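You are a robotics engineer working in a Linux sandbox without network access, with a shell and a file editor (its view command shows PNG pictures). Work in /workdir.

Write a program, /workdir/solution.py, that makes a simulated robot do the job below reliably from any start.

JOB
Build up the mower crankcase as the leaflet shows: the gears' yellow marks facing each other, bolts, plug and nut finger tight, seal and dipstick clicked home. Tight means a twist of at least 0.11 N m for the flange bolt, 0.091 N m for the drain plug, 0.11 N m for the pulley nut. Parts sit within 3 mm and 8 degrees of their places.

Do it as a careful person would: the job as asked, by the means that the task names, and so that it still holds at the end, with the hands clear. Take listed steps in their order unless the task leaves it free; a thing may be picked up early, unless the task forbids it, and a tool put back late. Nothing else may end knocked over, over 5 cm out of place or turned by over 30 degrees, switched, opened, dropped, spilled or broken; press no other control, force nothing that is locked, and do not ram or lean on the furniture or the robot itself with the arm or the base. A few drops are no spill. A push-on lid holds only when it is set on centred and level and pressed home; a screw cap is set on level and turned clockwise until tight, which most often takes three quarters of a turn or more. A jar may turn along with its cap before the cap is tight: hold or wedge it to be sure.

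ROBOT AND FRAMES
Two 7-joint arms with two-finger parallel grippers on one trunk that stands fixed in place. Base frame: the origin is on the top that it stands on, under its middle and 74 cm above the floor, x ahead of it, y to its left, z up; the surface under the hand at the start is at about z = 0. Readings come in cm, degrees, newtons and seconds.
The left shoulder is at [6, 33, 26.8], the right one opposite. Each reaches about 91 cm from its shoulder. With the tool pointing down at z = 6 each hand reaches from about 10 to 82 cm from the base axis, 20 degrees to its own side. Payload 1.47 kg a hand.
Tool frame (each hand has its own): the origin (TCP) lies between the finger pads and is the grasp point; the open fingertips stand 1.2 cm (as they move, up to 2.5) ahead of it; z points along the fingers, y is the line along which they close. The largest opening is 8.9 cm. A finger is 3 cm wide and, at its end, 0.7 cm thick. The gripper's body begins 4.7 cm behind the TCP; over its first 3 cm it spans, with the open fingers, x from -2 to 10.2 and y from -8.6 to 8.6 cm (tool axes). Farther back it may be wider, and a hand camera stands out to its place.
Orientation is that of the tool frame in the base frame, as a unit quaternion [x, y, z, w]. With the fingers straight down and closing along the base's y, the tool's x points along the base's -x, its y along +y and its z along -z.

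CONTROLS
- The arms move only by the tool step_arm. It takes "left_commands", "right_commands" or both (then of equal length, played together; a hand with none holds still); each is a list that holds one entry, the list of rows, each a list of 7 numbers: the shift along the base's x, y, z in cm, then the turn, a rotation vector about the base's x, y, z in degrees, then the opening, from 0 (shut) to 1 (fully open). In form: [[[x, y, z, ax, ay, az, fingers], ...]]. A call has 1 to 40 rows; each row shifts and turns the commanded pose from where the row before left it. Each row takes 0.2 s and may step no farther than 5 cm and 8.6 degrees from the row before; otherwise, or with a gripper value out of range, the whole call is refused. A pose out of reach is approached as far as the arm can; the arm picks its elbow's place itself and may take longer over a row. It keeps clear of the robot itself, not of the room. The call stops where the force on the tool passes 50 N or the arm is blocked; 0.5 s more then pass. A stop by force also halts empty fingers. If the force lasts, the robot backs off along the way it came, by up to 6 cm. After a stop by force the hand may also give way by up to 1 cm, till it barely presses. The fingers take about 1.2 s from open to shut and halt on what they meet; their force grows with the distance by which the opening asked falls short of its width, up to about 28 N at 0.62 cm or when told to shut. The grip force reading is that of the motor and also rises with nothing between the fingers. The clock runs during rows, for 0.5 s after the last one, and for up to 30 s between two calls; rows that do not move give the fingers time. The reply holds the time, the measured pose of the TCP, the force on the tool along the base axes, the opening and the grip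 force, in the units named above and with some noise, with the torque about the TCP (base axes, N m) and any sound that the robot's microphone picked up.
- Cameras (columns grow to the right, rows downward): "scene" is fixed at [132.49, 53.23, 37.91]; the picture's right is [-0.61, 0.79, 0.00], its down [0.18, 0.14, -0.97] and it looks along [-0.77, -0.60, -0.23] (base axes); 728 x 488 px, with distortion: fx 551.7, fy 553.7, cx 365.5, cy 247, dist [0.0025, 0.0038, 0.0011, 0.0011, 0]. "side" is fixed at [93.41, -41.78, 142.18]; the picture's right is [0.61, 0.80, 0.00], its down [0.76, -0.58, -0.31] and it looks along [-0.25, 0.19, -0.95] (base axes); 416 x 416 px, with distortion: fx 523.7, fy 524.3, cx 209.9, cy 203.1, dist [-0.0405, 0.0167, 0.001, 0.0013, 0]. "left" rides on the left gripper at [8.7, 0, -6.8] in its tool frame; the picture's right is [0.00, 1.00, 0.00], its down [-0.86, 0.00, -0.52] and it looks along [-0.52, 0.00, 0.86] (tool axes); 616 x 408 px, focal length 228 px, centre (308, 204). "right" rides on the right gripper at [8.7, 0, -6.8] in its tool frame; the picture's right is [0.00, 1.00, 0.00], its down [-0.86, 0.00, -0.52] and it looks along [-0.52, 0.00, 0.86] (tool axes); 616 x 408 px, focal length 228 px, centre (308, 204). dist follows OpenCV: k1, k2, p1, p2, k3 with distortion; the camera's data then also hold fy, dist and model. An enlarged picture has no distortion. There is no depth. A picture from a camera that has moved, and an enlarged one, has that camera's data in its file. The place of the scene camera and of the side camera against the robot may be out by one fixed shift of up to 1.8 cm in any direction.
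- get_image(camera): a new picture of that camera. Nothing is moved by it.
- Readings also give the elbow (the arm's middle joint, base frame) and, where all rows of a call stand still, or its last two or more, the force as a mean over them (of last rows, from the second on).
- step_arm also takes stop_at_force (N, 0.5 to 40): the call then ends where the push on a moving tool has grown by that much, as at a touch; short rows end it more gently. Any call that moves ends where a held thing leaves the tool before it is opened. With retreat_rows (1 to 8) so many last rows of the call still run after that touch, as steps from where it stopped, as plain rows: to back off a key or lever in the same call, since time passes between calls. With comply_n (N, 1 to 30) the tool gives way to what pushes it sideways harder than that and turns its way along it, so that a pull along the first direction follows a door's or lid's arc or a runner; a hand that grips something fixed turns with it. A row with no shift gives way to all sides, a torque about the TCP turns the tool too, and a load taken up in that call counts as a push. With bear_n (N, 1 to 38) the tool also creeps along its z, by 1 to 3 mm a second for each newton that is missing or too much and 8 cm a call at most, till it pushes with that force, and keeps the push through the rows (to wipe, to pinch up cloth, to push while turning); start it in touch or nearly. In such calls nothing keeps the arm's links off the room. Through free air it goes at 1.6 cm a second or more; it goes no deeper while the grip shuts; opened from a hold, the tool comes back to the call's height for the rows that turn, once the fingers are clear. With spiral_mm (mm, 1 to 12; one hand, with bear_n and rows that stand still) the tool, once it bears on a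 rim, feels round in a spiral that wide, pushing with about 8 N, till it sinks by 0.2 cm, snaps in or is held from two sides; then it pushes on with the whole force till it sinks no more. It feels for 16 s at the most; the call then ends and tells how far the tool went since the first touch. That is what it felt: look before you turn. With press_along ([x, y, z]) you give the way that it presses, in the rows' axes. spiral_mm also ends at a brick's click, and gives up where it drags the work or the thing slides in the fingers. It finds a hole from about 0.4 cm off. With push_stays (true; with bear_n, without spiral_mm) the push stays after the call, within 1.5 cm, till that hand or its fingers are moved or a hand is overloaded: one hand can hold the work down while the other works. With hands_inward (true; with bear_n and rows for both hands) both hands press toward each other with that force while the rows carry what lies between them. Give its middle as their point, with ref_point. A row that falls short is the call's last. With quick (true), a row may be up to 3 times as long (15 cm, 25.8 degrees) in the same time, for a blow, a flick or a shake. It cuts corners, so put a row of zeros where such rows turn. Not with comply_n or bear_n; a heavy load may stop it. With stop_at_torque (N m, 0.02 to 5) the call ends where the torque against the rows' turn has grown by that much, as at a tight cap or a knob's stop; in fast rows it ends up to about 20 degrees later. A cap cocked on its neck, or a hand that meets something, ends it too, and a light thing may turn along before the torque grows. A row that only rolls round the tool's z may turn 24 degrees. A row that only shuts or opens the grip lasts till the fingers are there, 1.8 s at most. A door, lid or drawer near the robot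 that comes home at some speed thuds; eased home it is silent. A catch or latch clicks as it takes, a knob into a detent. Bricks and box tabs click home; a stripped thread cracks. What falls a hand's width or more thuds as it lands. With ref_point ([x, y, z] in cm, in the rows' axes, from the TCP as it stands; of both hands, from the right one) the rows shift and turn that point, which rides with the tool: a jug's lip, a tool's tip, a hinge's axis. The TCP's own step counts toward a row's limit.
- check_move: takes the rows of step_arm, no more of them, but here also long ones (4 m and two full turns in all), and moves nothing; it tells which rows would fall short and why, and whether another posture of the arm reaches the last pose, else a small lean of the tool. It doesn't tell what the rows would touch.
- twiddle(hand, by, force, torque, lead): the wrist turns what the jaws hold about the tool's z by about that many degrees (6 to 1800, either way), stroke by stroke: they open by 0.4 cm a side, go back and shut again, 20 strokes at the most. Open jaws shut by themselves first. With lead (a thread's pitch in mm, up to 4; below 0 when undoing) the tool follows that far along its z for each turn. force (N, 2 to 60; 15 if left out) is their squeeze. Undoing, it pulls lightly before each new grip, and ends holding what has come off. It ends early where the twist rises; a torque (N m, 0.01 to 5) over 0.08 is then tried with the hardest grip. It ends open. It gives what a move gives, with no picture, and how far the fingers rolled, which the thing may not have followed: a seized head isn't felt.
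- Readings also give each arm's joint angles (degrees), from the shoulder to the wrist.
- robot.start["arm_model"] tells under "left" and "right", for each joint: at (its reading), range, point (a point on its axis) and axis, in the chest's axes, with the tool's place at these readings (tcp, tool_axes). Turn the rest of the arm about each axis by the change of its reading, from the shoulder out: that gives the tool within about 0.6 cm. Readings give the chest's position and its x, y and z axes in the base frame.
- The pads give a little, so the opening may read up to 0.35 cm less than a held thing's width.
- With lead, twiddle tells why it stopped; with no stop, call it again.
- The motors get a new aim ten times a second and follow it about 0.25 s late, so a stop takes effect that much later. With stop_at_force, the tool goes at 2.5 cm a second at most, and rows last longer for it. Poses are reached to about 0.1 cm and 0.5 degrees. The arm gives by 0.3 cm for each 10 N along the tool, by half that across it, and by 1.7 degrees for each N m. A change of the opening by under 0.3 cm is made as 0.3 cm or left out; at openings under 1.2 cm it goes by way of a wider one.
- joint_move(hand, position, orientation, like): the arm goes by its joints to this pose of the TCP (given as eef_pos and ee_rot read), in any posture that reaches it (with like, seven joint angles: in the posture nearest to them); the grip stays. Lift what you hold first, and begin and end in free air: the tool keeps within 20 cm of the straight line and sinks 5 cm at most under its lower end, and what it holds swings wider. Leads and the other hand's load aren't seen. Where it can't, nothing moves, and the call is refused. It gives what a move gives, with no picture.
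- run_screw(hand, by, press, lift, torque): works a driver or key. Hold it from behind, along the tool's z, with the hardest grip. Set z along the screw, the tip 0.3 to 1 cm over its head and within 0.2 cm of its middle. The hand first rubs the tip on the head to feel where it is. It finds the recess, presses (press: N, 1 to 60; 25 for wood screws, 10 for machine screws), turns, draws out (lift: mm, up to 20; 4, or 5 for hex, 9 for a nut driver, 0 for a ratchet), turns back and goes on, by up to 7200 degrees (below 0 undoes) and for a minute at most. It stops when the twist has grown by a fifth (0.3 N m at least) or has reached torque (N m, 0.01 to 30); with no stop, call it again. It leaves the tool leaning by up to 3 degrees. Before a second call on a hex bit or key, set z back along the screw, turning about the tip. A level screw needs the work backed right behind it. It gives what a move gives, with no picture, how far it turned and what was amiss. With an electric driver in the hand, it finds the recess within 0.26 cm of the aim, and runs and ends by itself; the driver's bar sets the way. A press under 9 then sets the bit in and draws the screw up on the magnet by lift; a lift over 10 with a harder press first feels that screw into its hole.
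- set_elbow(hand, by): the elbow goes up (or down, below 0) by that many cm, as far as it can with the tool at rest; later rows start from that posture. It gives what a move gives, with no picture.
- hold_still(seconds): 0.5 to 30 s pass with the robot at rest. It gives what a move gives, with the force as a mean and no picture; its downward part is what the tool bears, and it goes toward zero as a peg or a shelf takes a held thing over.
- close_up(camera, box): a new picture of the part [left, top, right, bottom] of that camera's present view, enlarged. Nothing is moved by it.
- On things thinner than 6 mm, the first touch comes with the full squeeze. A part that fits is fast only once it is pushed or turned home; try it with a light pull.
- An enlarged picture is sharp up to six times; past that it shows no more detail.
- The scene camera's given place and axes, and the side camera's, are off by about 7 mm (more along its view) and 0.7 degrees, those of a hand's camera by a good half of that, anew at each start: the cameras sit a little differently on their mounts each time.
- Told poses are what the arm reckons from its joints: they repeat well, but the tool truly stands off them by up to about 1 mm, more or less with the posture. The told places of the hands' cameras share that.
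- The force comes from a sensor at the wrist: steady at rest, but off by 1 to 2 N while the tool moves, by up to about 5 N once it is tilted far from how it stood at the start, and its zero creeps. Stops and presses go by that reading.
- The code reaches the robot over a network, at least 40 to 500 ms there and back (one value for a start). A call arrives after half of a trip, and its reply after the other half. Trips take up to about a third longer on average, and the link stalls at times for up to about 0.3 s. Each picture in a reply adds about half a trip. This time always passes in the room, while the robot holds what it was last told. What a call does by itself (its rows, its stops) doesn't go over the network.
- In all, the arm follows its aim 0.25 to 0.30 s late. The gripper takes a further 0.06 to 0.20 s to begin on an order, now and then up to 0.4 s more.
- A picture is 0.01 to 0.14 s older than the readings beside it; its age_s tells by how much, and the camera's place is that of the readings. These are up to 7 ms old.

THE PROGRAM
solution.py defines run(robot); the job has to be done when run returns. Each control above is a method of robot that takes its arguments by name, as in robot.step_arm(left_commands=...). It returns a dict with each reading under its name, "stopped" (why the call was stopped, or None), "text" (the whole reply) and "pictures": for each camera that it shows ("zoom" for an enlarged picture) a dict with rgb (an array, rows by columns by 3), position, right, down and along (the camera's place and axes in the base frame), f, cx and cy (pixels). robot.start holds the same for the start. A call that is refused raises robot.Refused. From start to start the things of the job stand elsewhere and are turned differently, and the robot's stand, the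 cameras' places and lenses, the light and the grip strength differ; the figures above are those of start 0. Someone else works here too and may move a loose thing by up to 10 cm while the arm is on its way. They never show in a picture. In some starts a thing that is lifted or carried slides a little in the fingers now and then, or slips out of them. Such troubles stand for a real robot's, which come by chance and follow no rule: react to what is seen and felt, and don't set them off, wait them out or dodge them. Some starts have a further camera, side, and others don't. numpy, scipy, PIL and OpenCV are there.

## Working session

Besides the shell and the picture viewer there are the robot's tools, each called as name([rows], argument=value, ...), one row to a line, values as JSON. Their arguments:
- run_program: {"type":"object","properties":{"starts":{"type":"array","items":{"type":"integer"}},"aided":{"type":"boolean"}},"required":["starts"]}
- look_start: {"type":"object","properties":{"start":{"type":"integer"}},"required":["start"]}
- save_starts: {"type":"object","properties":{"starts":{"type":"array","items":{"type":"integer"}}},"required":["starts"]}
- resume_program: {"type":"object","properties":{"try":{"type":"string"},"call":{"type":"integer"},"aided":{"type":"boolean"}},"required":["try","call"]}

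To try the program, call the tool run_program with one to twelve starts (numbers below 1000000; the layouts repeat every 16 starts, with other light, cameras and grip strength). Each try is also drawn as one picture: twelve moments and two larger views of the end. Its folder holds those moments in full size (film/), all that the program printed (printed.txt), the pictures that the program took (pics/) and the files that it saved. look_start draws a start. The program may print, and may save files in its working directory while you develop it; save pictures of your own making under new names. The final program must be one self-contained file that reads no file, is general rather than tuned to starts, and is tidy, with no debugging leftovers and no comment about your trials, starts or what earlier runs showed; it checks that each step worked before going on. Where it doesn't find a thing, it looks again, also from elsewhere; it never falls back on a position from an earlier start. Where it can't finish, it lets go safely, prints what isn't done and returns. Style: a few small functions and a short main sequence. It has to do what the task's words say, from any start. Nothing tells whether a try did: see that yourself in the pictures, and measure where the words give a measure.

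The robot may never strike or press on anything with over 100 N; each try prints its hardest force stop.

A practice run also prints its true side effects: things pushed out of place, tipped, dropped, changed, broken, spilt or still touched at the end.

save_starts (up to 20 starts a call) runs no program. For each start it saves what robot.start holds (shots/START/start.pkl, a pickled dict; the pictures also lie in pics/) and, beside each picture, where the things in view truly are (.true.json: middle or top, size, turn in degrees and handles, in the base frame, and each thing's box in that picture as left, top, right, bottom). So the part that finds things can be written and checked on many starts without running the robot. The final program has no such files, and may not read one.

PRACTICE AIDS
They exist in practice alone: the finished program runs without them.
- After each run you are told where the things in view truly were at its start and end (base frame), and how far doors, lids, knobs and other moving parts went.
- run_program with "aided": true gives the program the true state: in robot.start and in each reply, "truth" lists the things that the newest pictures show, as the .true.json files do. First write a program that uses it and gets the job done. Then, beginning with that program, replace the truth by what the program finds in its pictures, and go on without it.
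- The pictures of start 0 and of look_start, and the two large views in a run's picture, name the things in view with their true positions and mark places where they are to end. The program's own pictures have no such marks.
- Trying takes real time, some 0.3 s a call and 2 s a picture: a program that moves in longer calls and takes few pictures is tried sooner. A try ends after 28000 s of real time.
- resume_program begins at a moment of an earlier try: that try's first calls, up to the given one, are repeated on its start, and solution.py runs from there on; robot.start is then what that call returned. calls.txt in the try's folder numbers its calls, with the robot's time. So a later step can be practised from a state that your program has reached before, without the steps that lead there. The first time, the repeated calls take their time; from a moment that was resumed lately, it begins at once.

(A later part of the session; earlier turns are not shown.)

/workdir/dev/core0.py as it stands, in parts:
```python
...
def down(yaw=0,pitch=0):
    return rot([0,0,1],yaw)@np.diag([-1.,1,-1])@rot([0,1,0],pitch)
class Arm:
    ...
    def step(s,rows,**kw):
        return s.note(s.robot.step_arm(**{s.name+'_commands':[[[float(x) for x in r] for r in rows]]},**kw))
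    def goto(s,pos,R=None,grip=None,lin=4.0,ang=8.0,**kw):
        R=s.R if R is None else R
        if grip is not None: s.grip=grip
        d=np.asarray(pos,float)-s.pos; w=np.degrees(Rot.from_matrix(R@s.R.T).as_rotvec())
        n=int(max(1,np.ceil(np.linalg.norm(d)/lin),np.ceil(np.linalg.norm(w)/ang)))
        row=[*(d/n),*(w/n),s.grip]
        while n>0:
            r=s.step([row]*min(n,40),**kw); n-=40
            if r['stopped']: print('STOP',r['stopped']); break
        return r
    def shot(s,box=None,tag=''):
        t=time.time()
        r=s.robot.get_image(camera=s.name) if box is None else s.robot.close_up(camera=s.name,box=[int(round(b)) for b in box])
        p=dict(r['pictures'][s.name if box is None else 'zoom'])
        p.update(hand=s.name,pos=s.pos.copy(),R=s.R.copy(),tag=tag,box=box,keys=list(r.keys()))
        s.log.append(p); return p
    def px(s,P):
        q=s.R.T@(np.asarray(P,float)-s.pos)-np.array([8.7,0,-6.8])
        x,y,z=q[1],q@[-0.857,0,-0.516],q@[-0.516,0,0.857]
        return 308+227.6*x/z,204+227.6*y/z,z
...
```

View /workdir/tmp/m1.png

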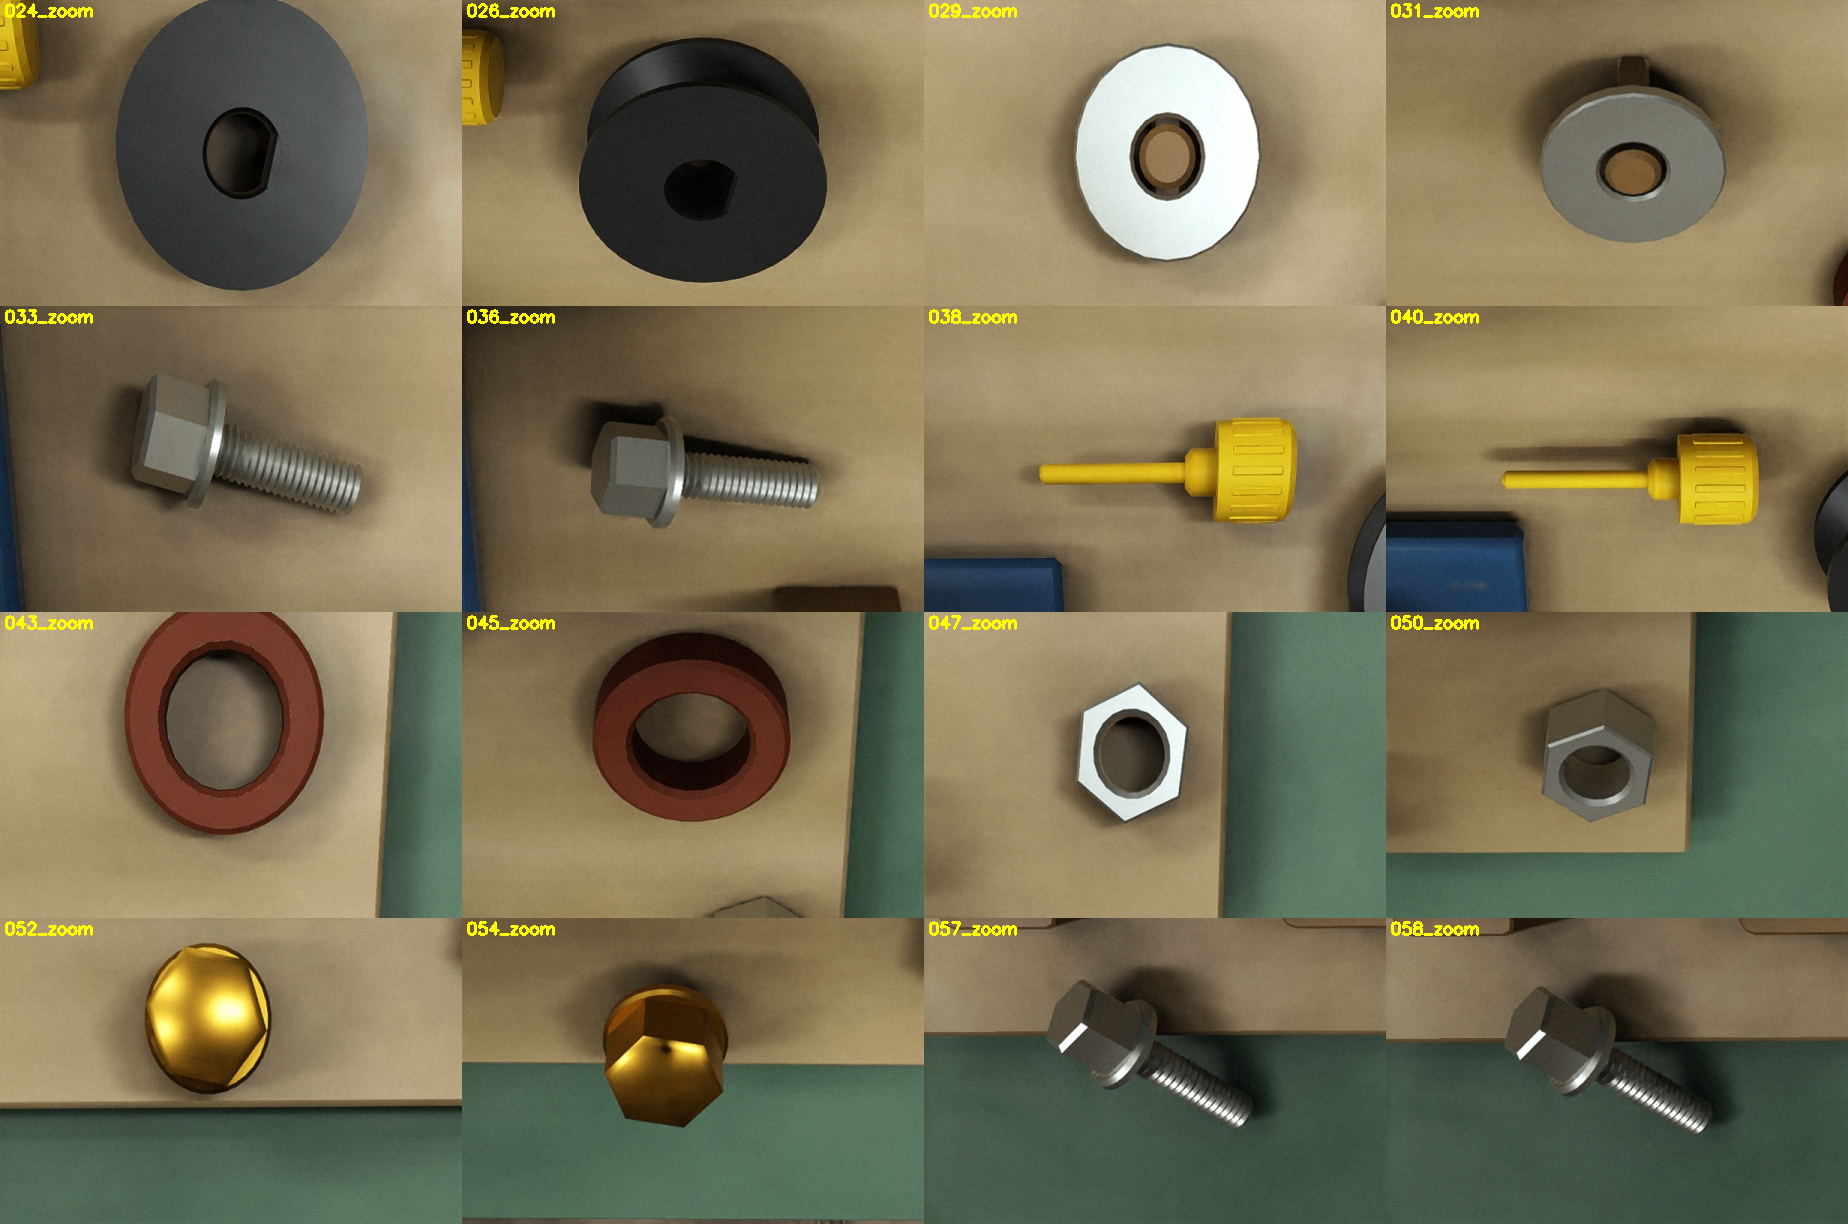

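View /workdir/tmp/m2.png

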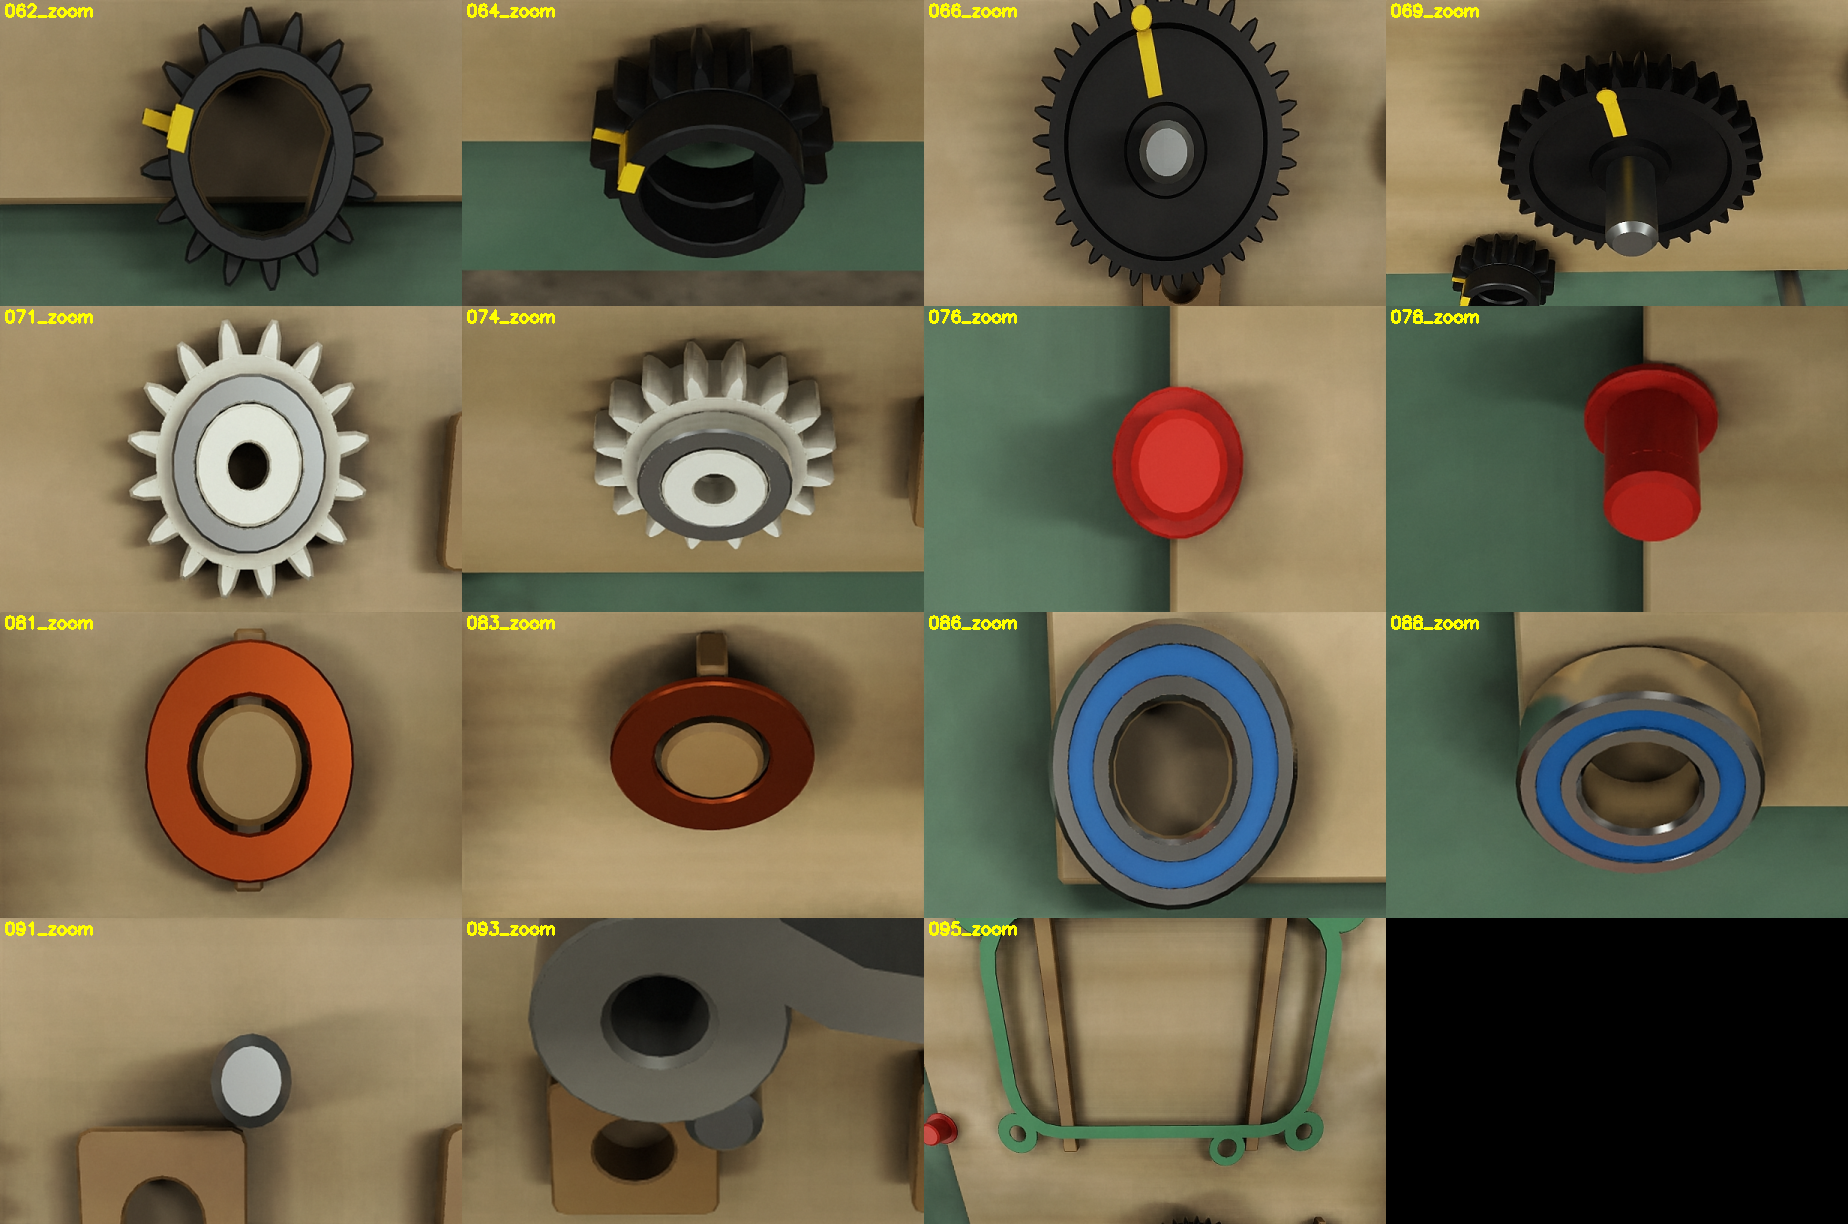

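```bash
cd /workdir; python3 -c "
import pickle, numpy as np
from scipy.spatial.transform import Rotation as Rot
np.set_printoptions(precision=3,suppress=True)
for s in range(16):
    d=pickle.load(open(f'shots/{s}/start.pkl','rb'))
    o=[]
    for h in ('left','right'):
        p=d['pictures'][h]; R=Rot.from_quat(d[h+'_ee_rot']).as_matrix()
        o+=[R.T@(p['position']-np.array(d[h+'_eef_pos'])),R.T@p['along'],R.T@p['right']]
    print(s,*o)
log=pickle.load(open('runs/003_start0/log.pkl','rb'))
for i,p in enumerate(log): print(i,p['tag'],p['hand'],p['position'],p['R'].T@(p['position']-p['pos']),p['f'],p['cx'],p['cy'],p['box'] and np.round(p['box']))
"
```

```text
0 [ 8.57  -0.073 -6.85 ] [-0.517  0.     0.856] [-0.001  1.    -0.001] [ 8.704 -0.07  -6.743] [-0.518  0.002  0.856] [-0.001  1.    -0.002]
1 [ 8.75 -0.14 -6.83] [-0.518  0.     0.856] [ 0.     1.    -0.001] [ 8.724  0.07  -6.763] [-0.518 -0.001  0.855] [-0.     1.     0.001]
2 [ 8.557  0.149 -6.887] [-0.515  0.001  0.857] [ 0.     1.    -0.001] [ 8.59 -0.16 -6.78] [-0.516  0.     0.857] [-0.001  1.    -0.001]
3 [ 8.69  0.16 -6.84] [-0.519 -0.001  0.855] [0.    1.    0.001] [ 8.52 -0.01 -6.75] [-0.519 -0.001  0.855] [-0.     1.     0.001]
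4 [ 8.536  0.07  -6.837] [-0.516 -0.001  0.857] [-0.     1.     0.001] [ 8.66  -0.097 -6.72 ] [-0.517  0.001  0.856] [ 0.001  1.    -0.001]
5 [ 8.64  0.1  -6.84] [-0.517  0.     0.856] [ 0.  1. -0.] [ 8.59 -0.04 -6.77] [-0.517  0.     0.856] [ 0.  1. -0.]
6 [ 8.714 -0.073 -6.733] [-0.518 -0.001  0.856] [-0.001  1.     0.001] [ 8.647  0.083 -6.737] [-0.517  0.     0.856] [0. 1. 0.]
7 [ 8.524  0.007 -6.823] [-0.518  0.     0.855] [0.002 1.    0.001] [ 8.686 -0.1   -6.797] [-0.516  0.     0.856] [ 0.  1. -0.]
8 [ 8.696 -0.17  -6.857] [-0.516  0.     0.857] [ 0.  1. -0.] [ 8.756  0.098 -6.778] [-0.517  0.001  0.856] [-0.001  1.    -0.001]
9 [ 8.63  -0.126 -6.85 ] [-0.519 -0.001  0.855] [-0.  1.  0.] [ 8.77   0.021 -6.76 ] [-0.52  -0.001  0.854] [-0.001  1.     0.   ]
10 [ 8.704 -0.176 -6.852] [-0.519 -0.001  0.855] [0.    1.    0.001] [ 8.75   0.087 -6.77 ] [-0.518 -0.001  0.855] [-0.001  1.     0.001]
11 [ 8.78 -0.12 -6.84] [-0.517 -0.001  0.856] [0.001 1.    0.001] [ 8.73   0.113 -6.77 ] [-0.517 -0.001  0.856] [0.001 1.    0.002]
12 [ 8.51  0.04 -6.83] [-0.517 -0.001  0.856] [-0.001  1.     0.001] [ 8.71  -0.097 -6.76 ] [-0.517  0.     0.856] [0. 1. 0.]
13 [ 8.73  0.09 -6.83] [-0.517 -0.002  0.856] [-0.001  1.     0.001] [ 8.557  0.02  -6.757] [-0.516 -0.001  0.857] [-0.001  1.     0.001]
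14 [ 8.59  -0.029 -6.81 ] [-0.515  0.     0.857] [-0.  1. -0.] [ 8.74 -0.05 -6.76] [-0.516  0.002  0.856] [ 0.     1.    -0.002]
15 [ 8.536  0.047 -6.827] [-0.516 -0.001  0.856] [-0.  1.  0.] [ 8.68  -0.086 -6.79 ] [-0.516 -0.     0.856] [0.001 1.    0.001]
0 case left [ 49.15 -10.11  30.78] [ 8.617 -0.093 -6.677] 227.6 308.0 204.0 None
1 case left [ 49.11 -10.11  30.76] [ 8.657 -0.093 -6.657] 443.7 308.0 397.7 [150.   0. 466. 170.]
2 crank left [ 49.12 -10.1   30.82] [ 8.647 -0.083 -6.717] 1038.5 451.7 836.0 [209.  21. 344. 110.]
3 case2 left [ 39.29 -10.14  24.46] [ 8.534 -0.091 -6.797] 227.6 308.0 204.0 None
4 case2 left [ 39.3  -10.14  24.46] [ 8.525 -0.091 -6.793] 392.7 308.9 352.0 [129.   0. 486. 216.]
5 case left [ 49.1 -16.7  30.8] [ 8.728 -0.093 -6.77 ] 227.6 308.0 204.0 None
6 case left [ 49.08 -16.7   30.81] [ 8.728 -0.073 -6.78 ] 521.2 304.6 339.1 [175.  56. 444. 234.]
7 crank left [ 49.07 -16.71  30.81] [ 8.738 -0.063 -6.78 ] 904.5 302.0 521.9 [232.  73. 387. 175.]
8 case left [ 55.81 -10.04  30.68] [ 8.779  0.106 -6.862] 227.6 308.0 204.0 None
9 case left [ 55.81 -10.06  30.67] [ 8.779  0.126 -6.852] 515.9 309.1 340.0 [172.  54. 443. 234.]
10 crank left [ 55.81 -10.06  30.67] [ 8.779  0.126 -6.852] 957.3 198.6 429.0 [261. 102. 407. 199.]
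11 cover left [43.03 29.06 24.87] [ 8.547 -0.079 -6.846] 449.4 311.9 402.8 [150.   0. 462. 172.]
12 pulley left [42.62 10.56 23.87] [ 8.543 -0.022 -6.835] 1092.5 303.2 864.0 [245.  24. 373. 109.]
13 pulley left [28.98 10.87 20.74] [ 8.503 -0.06  -6.834] 1345.8 308.0 88.7 [256. 189. 360. 258.]
14 pw left [54.76 22.93 23.88] [ 8.591 -0.043 -6.819] 1522.3 308.0 1123.7 [262.  36. 354.  97.]
15 pw left [40.85 22.96 20.82] [ 8.486 -0.077 -6.837] 1894.6 308.0 29.2 [271. 201. 345. 249.]
16 bolt left [50.56  4.87 23.81] [ 8.574 -0.083 -6.883] 1540.7 318.2 1131.4 [261.  37. 352.  97.]
17 bolt left [36.82  4.75 20.79] [ 8.553 -0.059 -6.794] 1894.6 308.0 58.3 [271. 197. 345. 246.]
18 dip left [40.14  3.45 23.88] [ 8.536 -0.104 -6.827] 1086.8 310.4 860.6 [243.  24. 372. 109.]
19 dip left [26.51  3.44 20.77] [ 8.526 -0.04  -6.847] 1345.8 308.0 88.7 [256. 189. 360. 258.]
20 seal left [58.63 28.42 23.93] [ 8.547 -0.051 -6.826] 1522.3 301.3 1110.3 [263.  38. 355.  99.]
21 seal left [44.98 28.41 20.83] [ 8.544 -0.074 -6.853] 1869.3 303.9 35.6 [271. 200. 346. 249.]
22 nut left [63.2  29.85 23.77] [ 8.535 -0.075 -6.793] 1522.3 308.0 1117.0 [262.  37. 354.  98.]
23 nut left [49.31 30.   20.83] [ 8.492 -0.051 -6.855] 1894.6 308.0 41.7 [271. 199. 345. 248.]
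24 plug left [65.33 24.94 23.76] [ 8.56  -0.124 -6.649] 1523.9 314.7 1128.0 [261.  36. 353.  96.]
25 plug left [51.41 24.88 20.84] [ 8.483 -0.053 -6.854] 1894.6 308.0 33.4 [271. 200. 345. 249.]
26 bolt left [61.19  3.54 22.8 ] [ 8.478 -0.037 -6.956] 1428.6 1042.4 652.8 [142. 100. 240. 165.]
27 bolt left [61.17  3.53 22.7 ] [ 8.497 -0.047 -6.856] 1428.6 1042.4 652.8 [142. 100. 240. 165.]
28 cg right [ 64.8  -40.53  24.83] [ 8.724 -0.179 -6.823] 1601.0 325.6 1167.7 [262.  38. 349.  96.]
29 cg right [ 48.06 -40.61  18.79] [ 8.693 -0.041 -6.795] 1894.6 291.4 -249.7 [273. 234. 347. 283.]
30 cam right [ 55.07 -35.65  24.78] [ 8.707 -0.081 -6.795] 805.8 308.0 687.2 [221.  10. 395. 125.]
31 cam right [ 38.2  -35.66  18.76] [ 8.666 -0.077 -6.79 ] 973.6 312.3 -97.6 [235. 227. 379. 322.]
32 gov right [ 61.95 -23.76  24.86] [ 8.763 -0.033 -6.732] 1601.0 286.9 1174.8 [268.  37. 354.  95.]
33 gov right [ 45.2  -23.43  18.69] [ 8.734 -0.094 -6.782] 1894.6 316.3 -249.7 [270. 234. 344. 283.]
34 spool right [ 46.38 -50.97  24.72] [ 8.764 -0.049 -6.773] 1975.8 308.0 1380.3 [273.  45. 343.  92.]
35 spool right [ 29.78 -50.85  18.84] [ 8.687 -0.076 -6.797] 2376.3 323.7 -365.0 [277. 239. 336. 278.]
36 tw right [ 54.56 -26.63  24.73] [ 8.727 -0.104 -6.785] 1593.2 301.0 1163.0 [265.  38. 353.  96.]
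37 tw right [ 37.75 -26.63  18.79] [ 8.713 -0.123 -6.702] 1857.2 303.9 -253.0 [271. 235. 346. 285.]
38 bear right [ 63.73 -49.1   24.68] [ 8.73  -0.04  -6.763] 1611.5 311.5 1184.6 [264.  37. 351.  94.]
39 bear right [ 47.21 -49.    18.93] [ 8.707 -0.033 -6.785] 1920.6 312.2 -234.8 [271. 232. 344. 280.]
40 dowel right [ 60.6  -17.77  24.64] [ 8.713 -0.027 -6.715] 1974.7 303.7 1405.6 [273.  42. 344.  89.]
41 dowel right [ 43.82 -17.89  24.7 ] [ 8.653 -0.071 -6.805] 2861.2 301.7 -72.6 [284. 210. 333. 242.]
42 gasket right [ 41.52 -37.55  24.83] [ 8.744 -0.06  -6.761] 500.7 310.2 448.8 [167.   0. 447. 161.]
```

```bash
cd /workdir
python3 - <<'E'
s=open('dev/core0.py').read()
s=s.replace("""        while n>0:
            r=s.step([row]*min(n,40),**kw); n-=40
""","""        rows=[row]*n+[[0,0,0,0,0,0,s.grip]]*3
        while rows:
            r=s.step(rows[:40],**kw); rows=rows[40:]
""")
s+='''    def region(s,pts,tag=''):
        uv=np.array([s.px(p)[:2] for p in pts]); lo,hi=uv.min(0),uv.max(0)
        return s.shot([max(lo[0],0),max(lo[1],0),min(hi[0],616),min(hi[1],408)],tag)
'''
open('dev/core0.py','w').write(s)
E
cat > dev/e2.py <<'E'
def run(robot):
    log=[]
    L,R=Arm(robot,'left',log),Arm(robot,'right',log)
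    c=[t for t in robot.start['truth'] if t['name']=='case gasket'][0]['centre'][1]+27.5
    C=np.array([49,c,8.])
    L.goto([45,35,33],down(90)); R.goto([45,-35,33],down(90))
    for A,sg in ((L,1),(R,-1)):
        for yaw,dy,z in ((0,0,24),(90,0,24),(180,0,24),(270,0,24),(180,15,30)):
            r=A.goto([49,c+sg*dy,z],down(yaw))
            A.region([C+[a*8,b*10.5,0] for a in(-1,1) for b in(-1,1)],'cal')
        for x,y in ((61,10),(41,12),(41,34),(60,34)):
            r=A.goto([x-6,c+sg*y,32],down(180,15))
            print(A.name,x,y,A.pos,r[A.name+'_elbow'],r[A.name+'_joint angles'])
            A.region([[x+a*11,c+sg*y+b*14,1] for a in(-1,1) for b in(-1,1)],'tile')
        A.goto([45,35*sg,33],down(180))
    pickle.dump(log,open('log.pkl','wb'))
E
cat dev/core0.py dev/e2.py > solution.py; python3 -c "
exec(open('dev/core0.py').read())
print(down(180,15)@[8.7,0,-6.8], down(180,15)@[-.52,0,.86])"
```

```text
[ 6.64358518e+00 -8.13604533e-16  8.82002131e+00] [-2.79697051e-01  3.42530098e-17 -9.65282114e-01]
```

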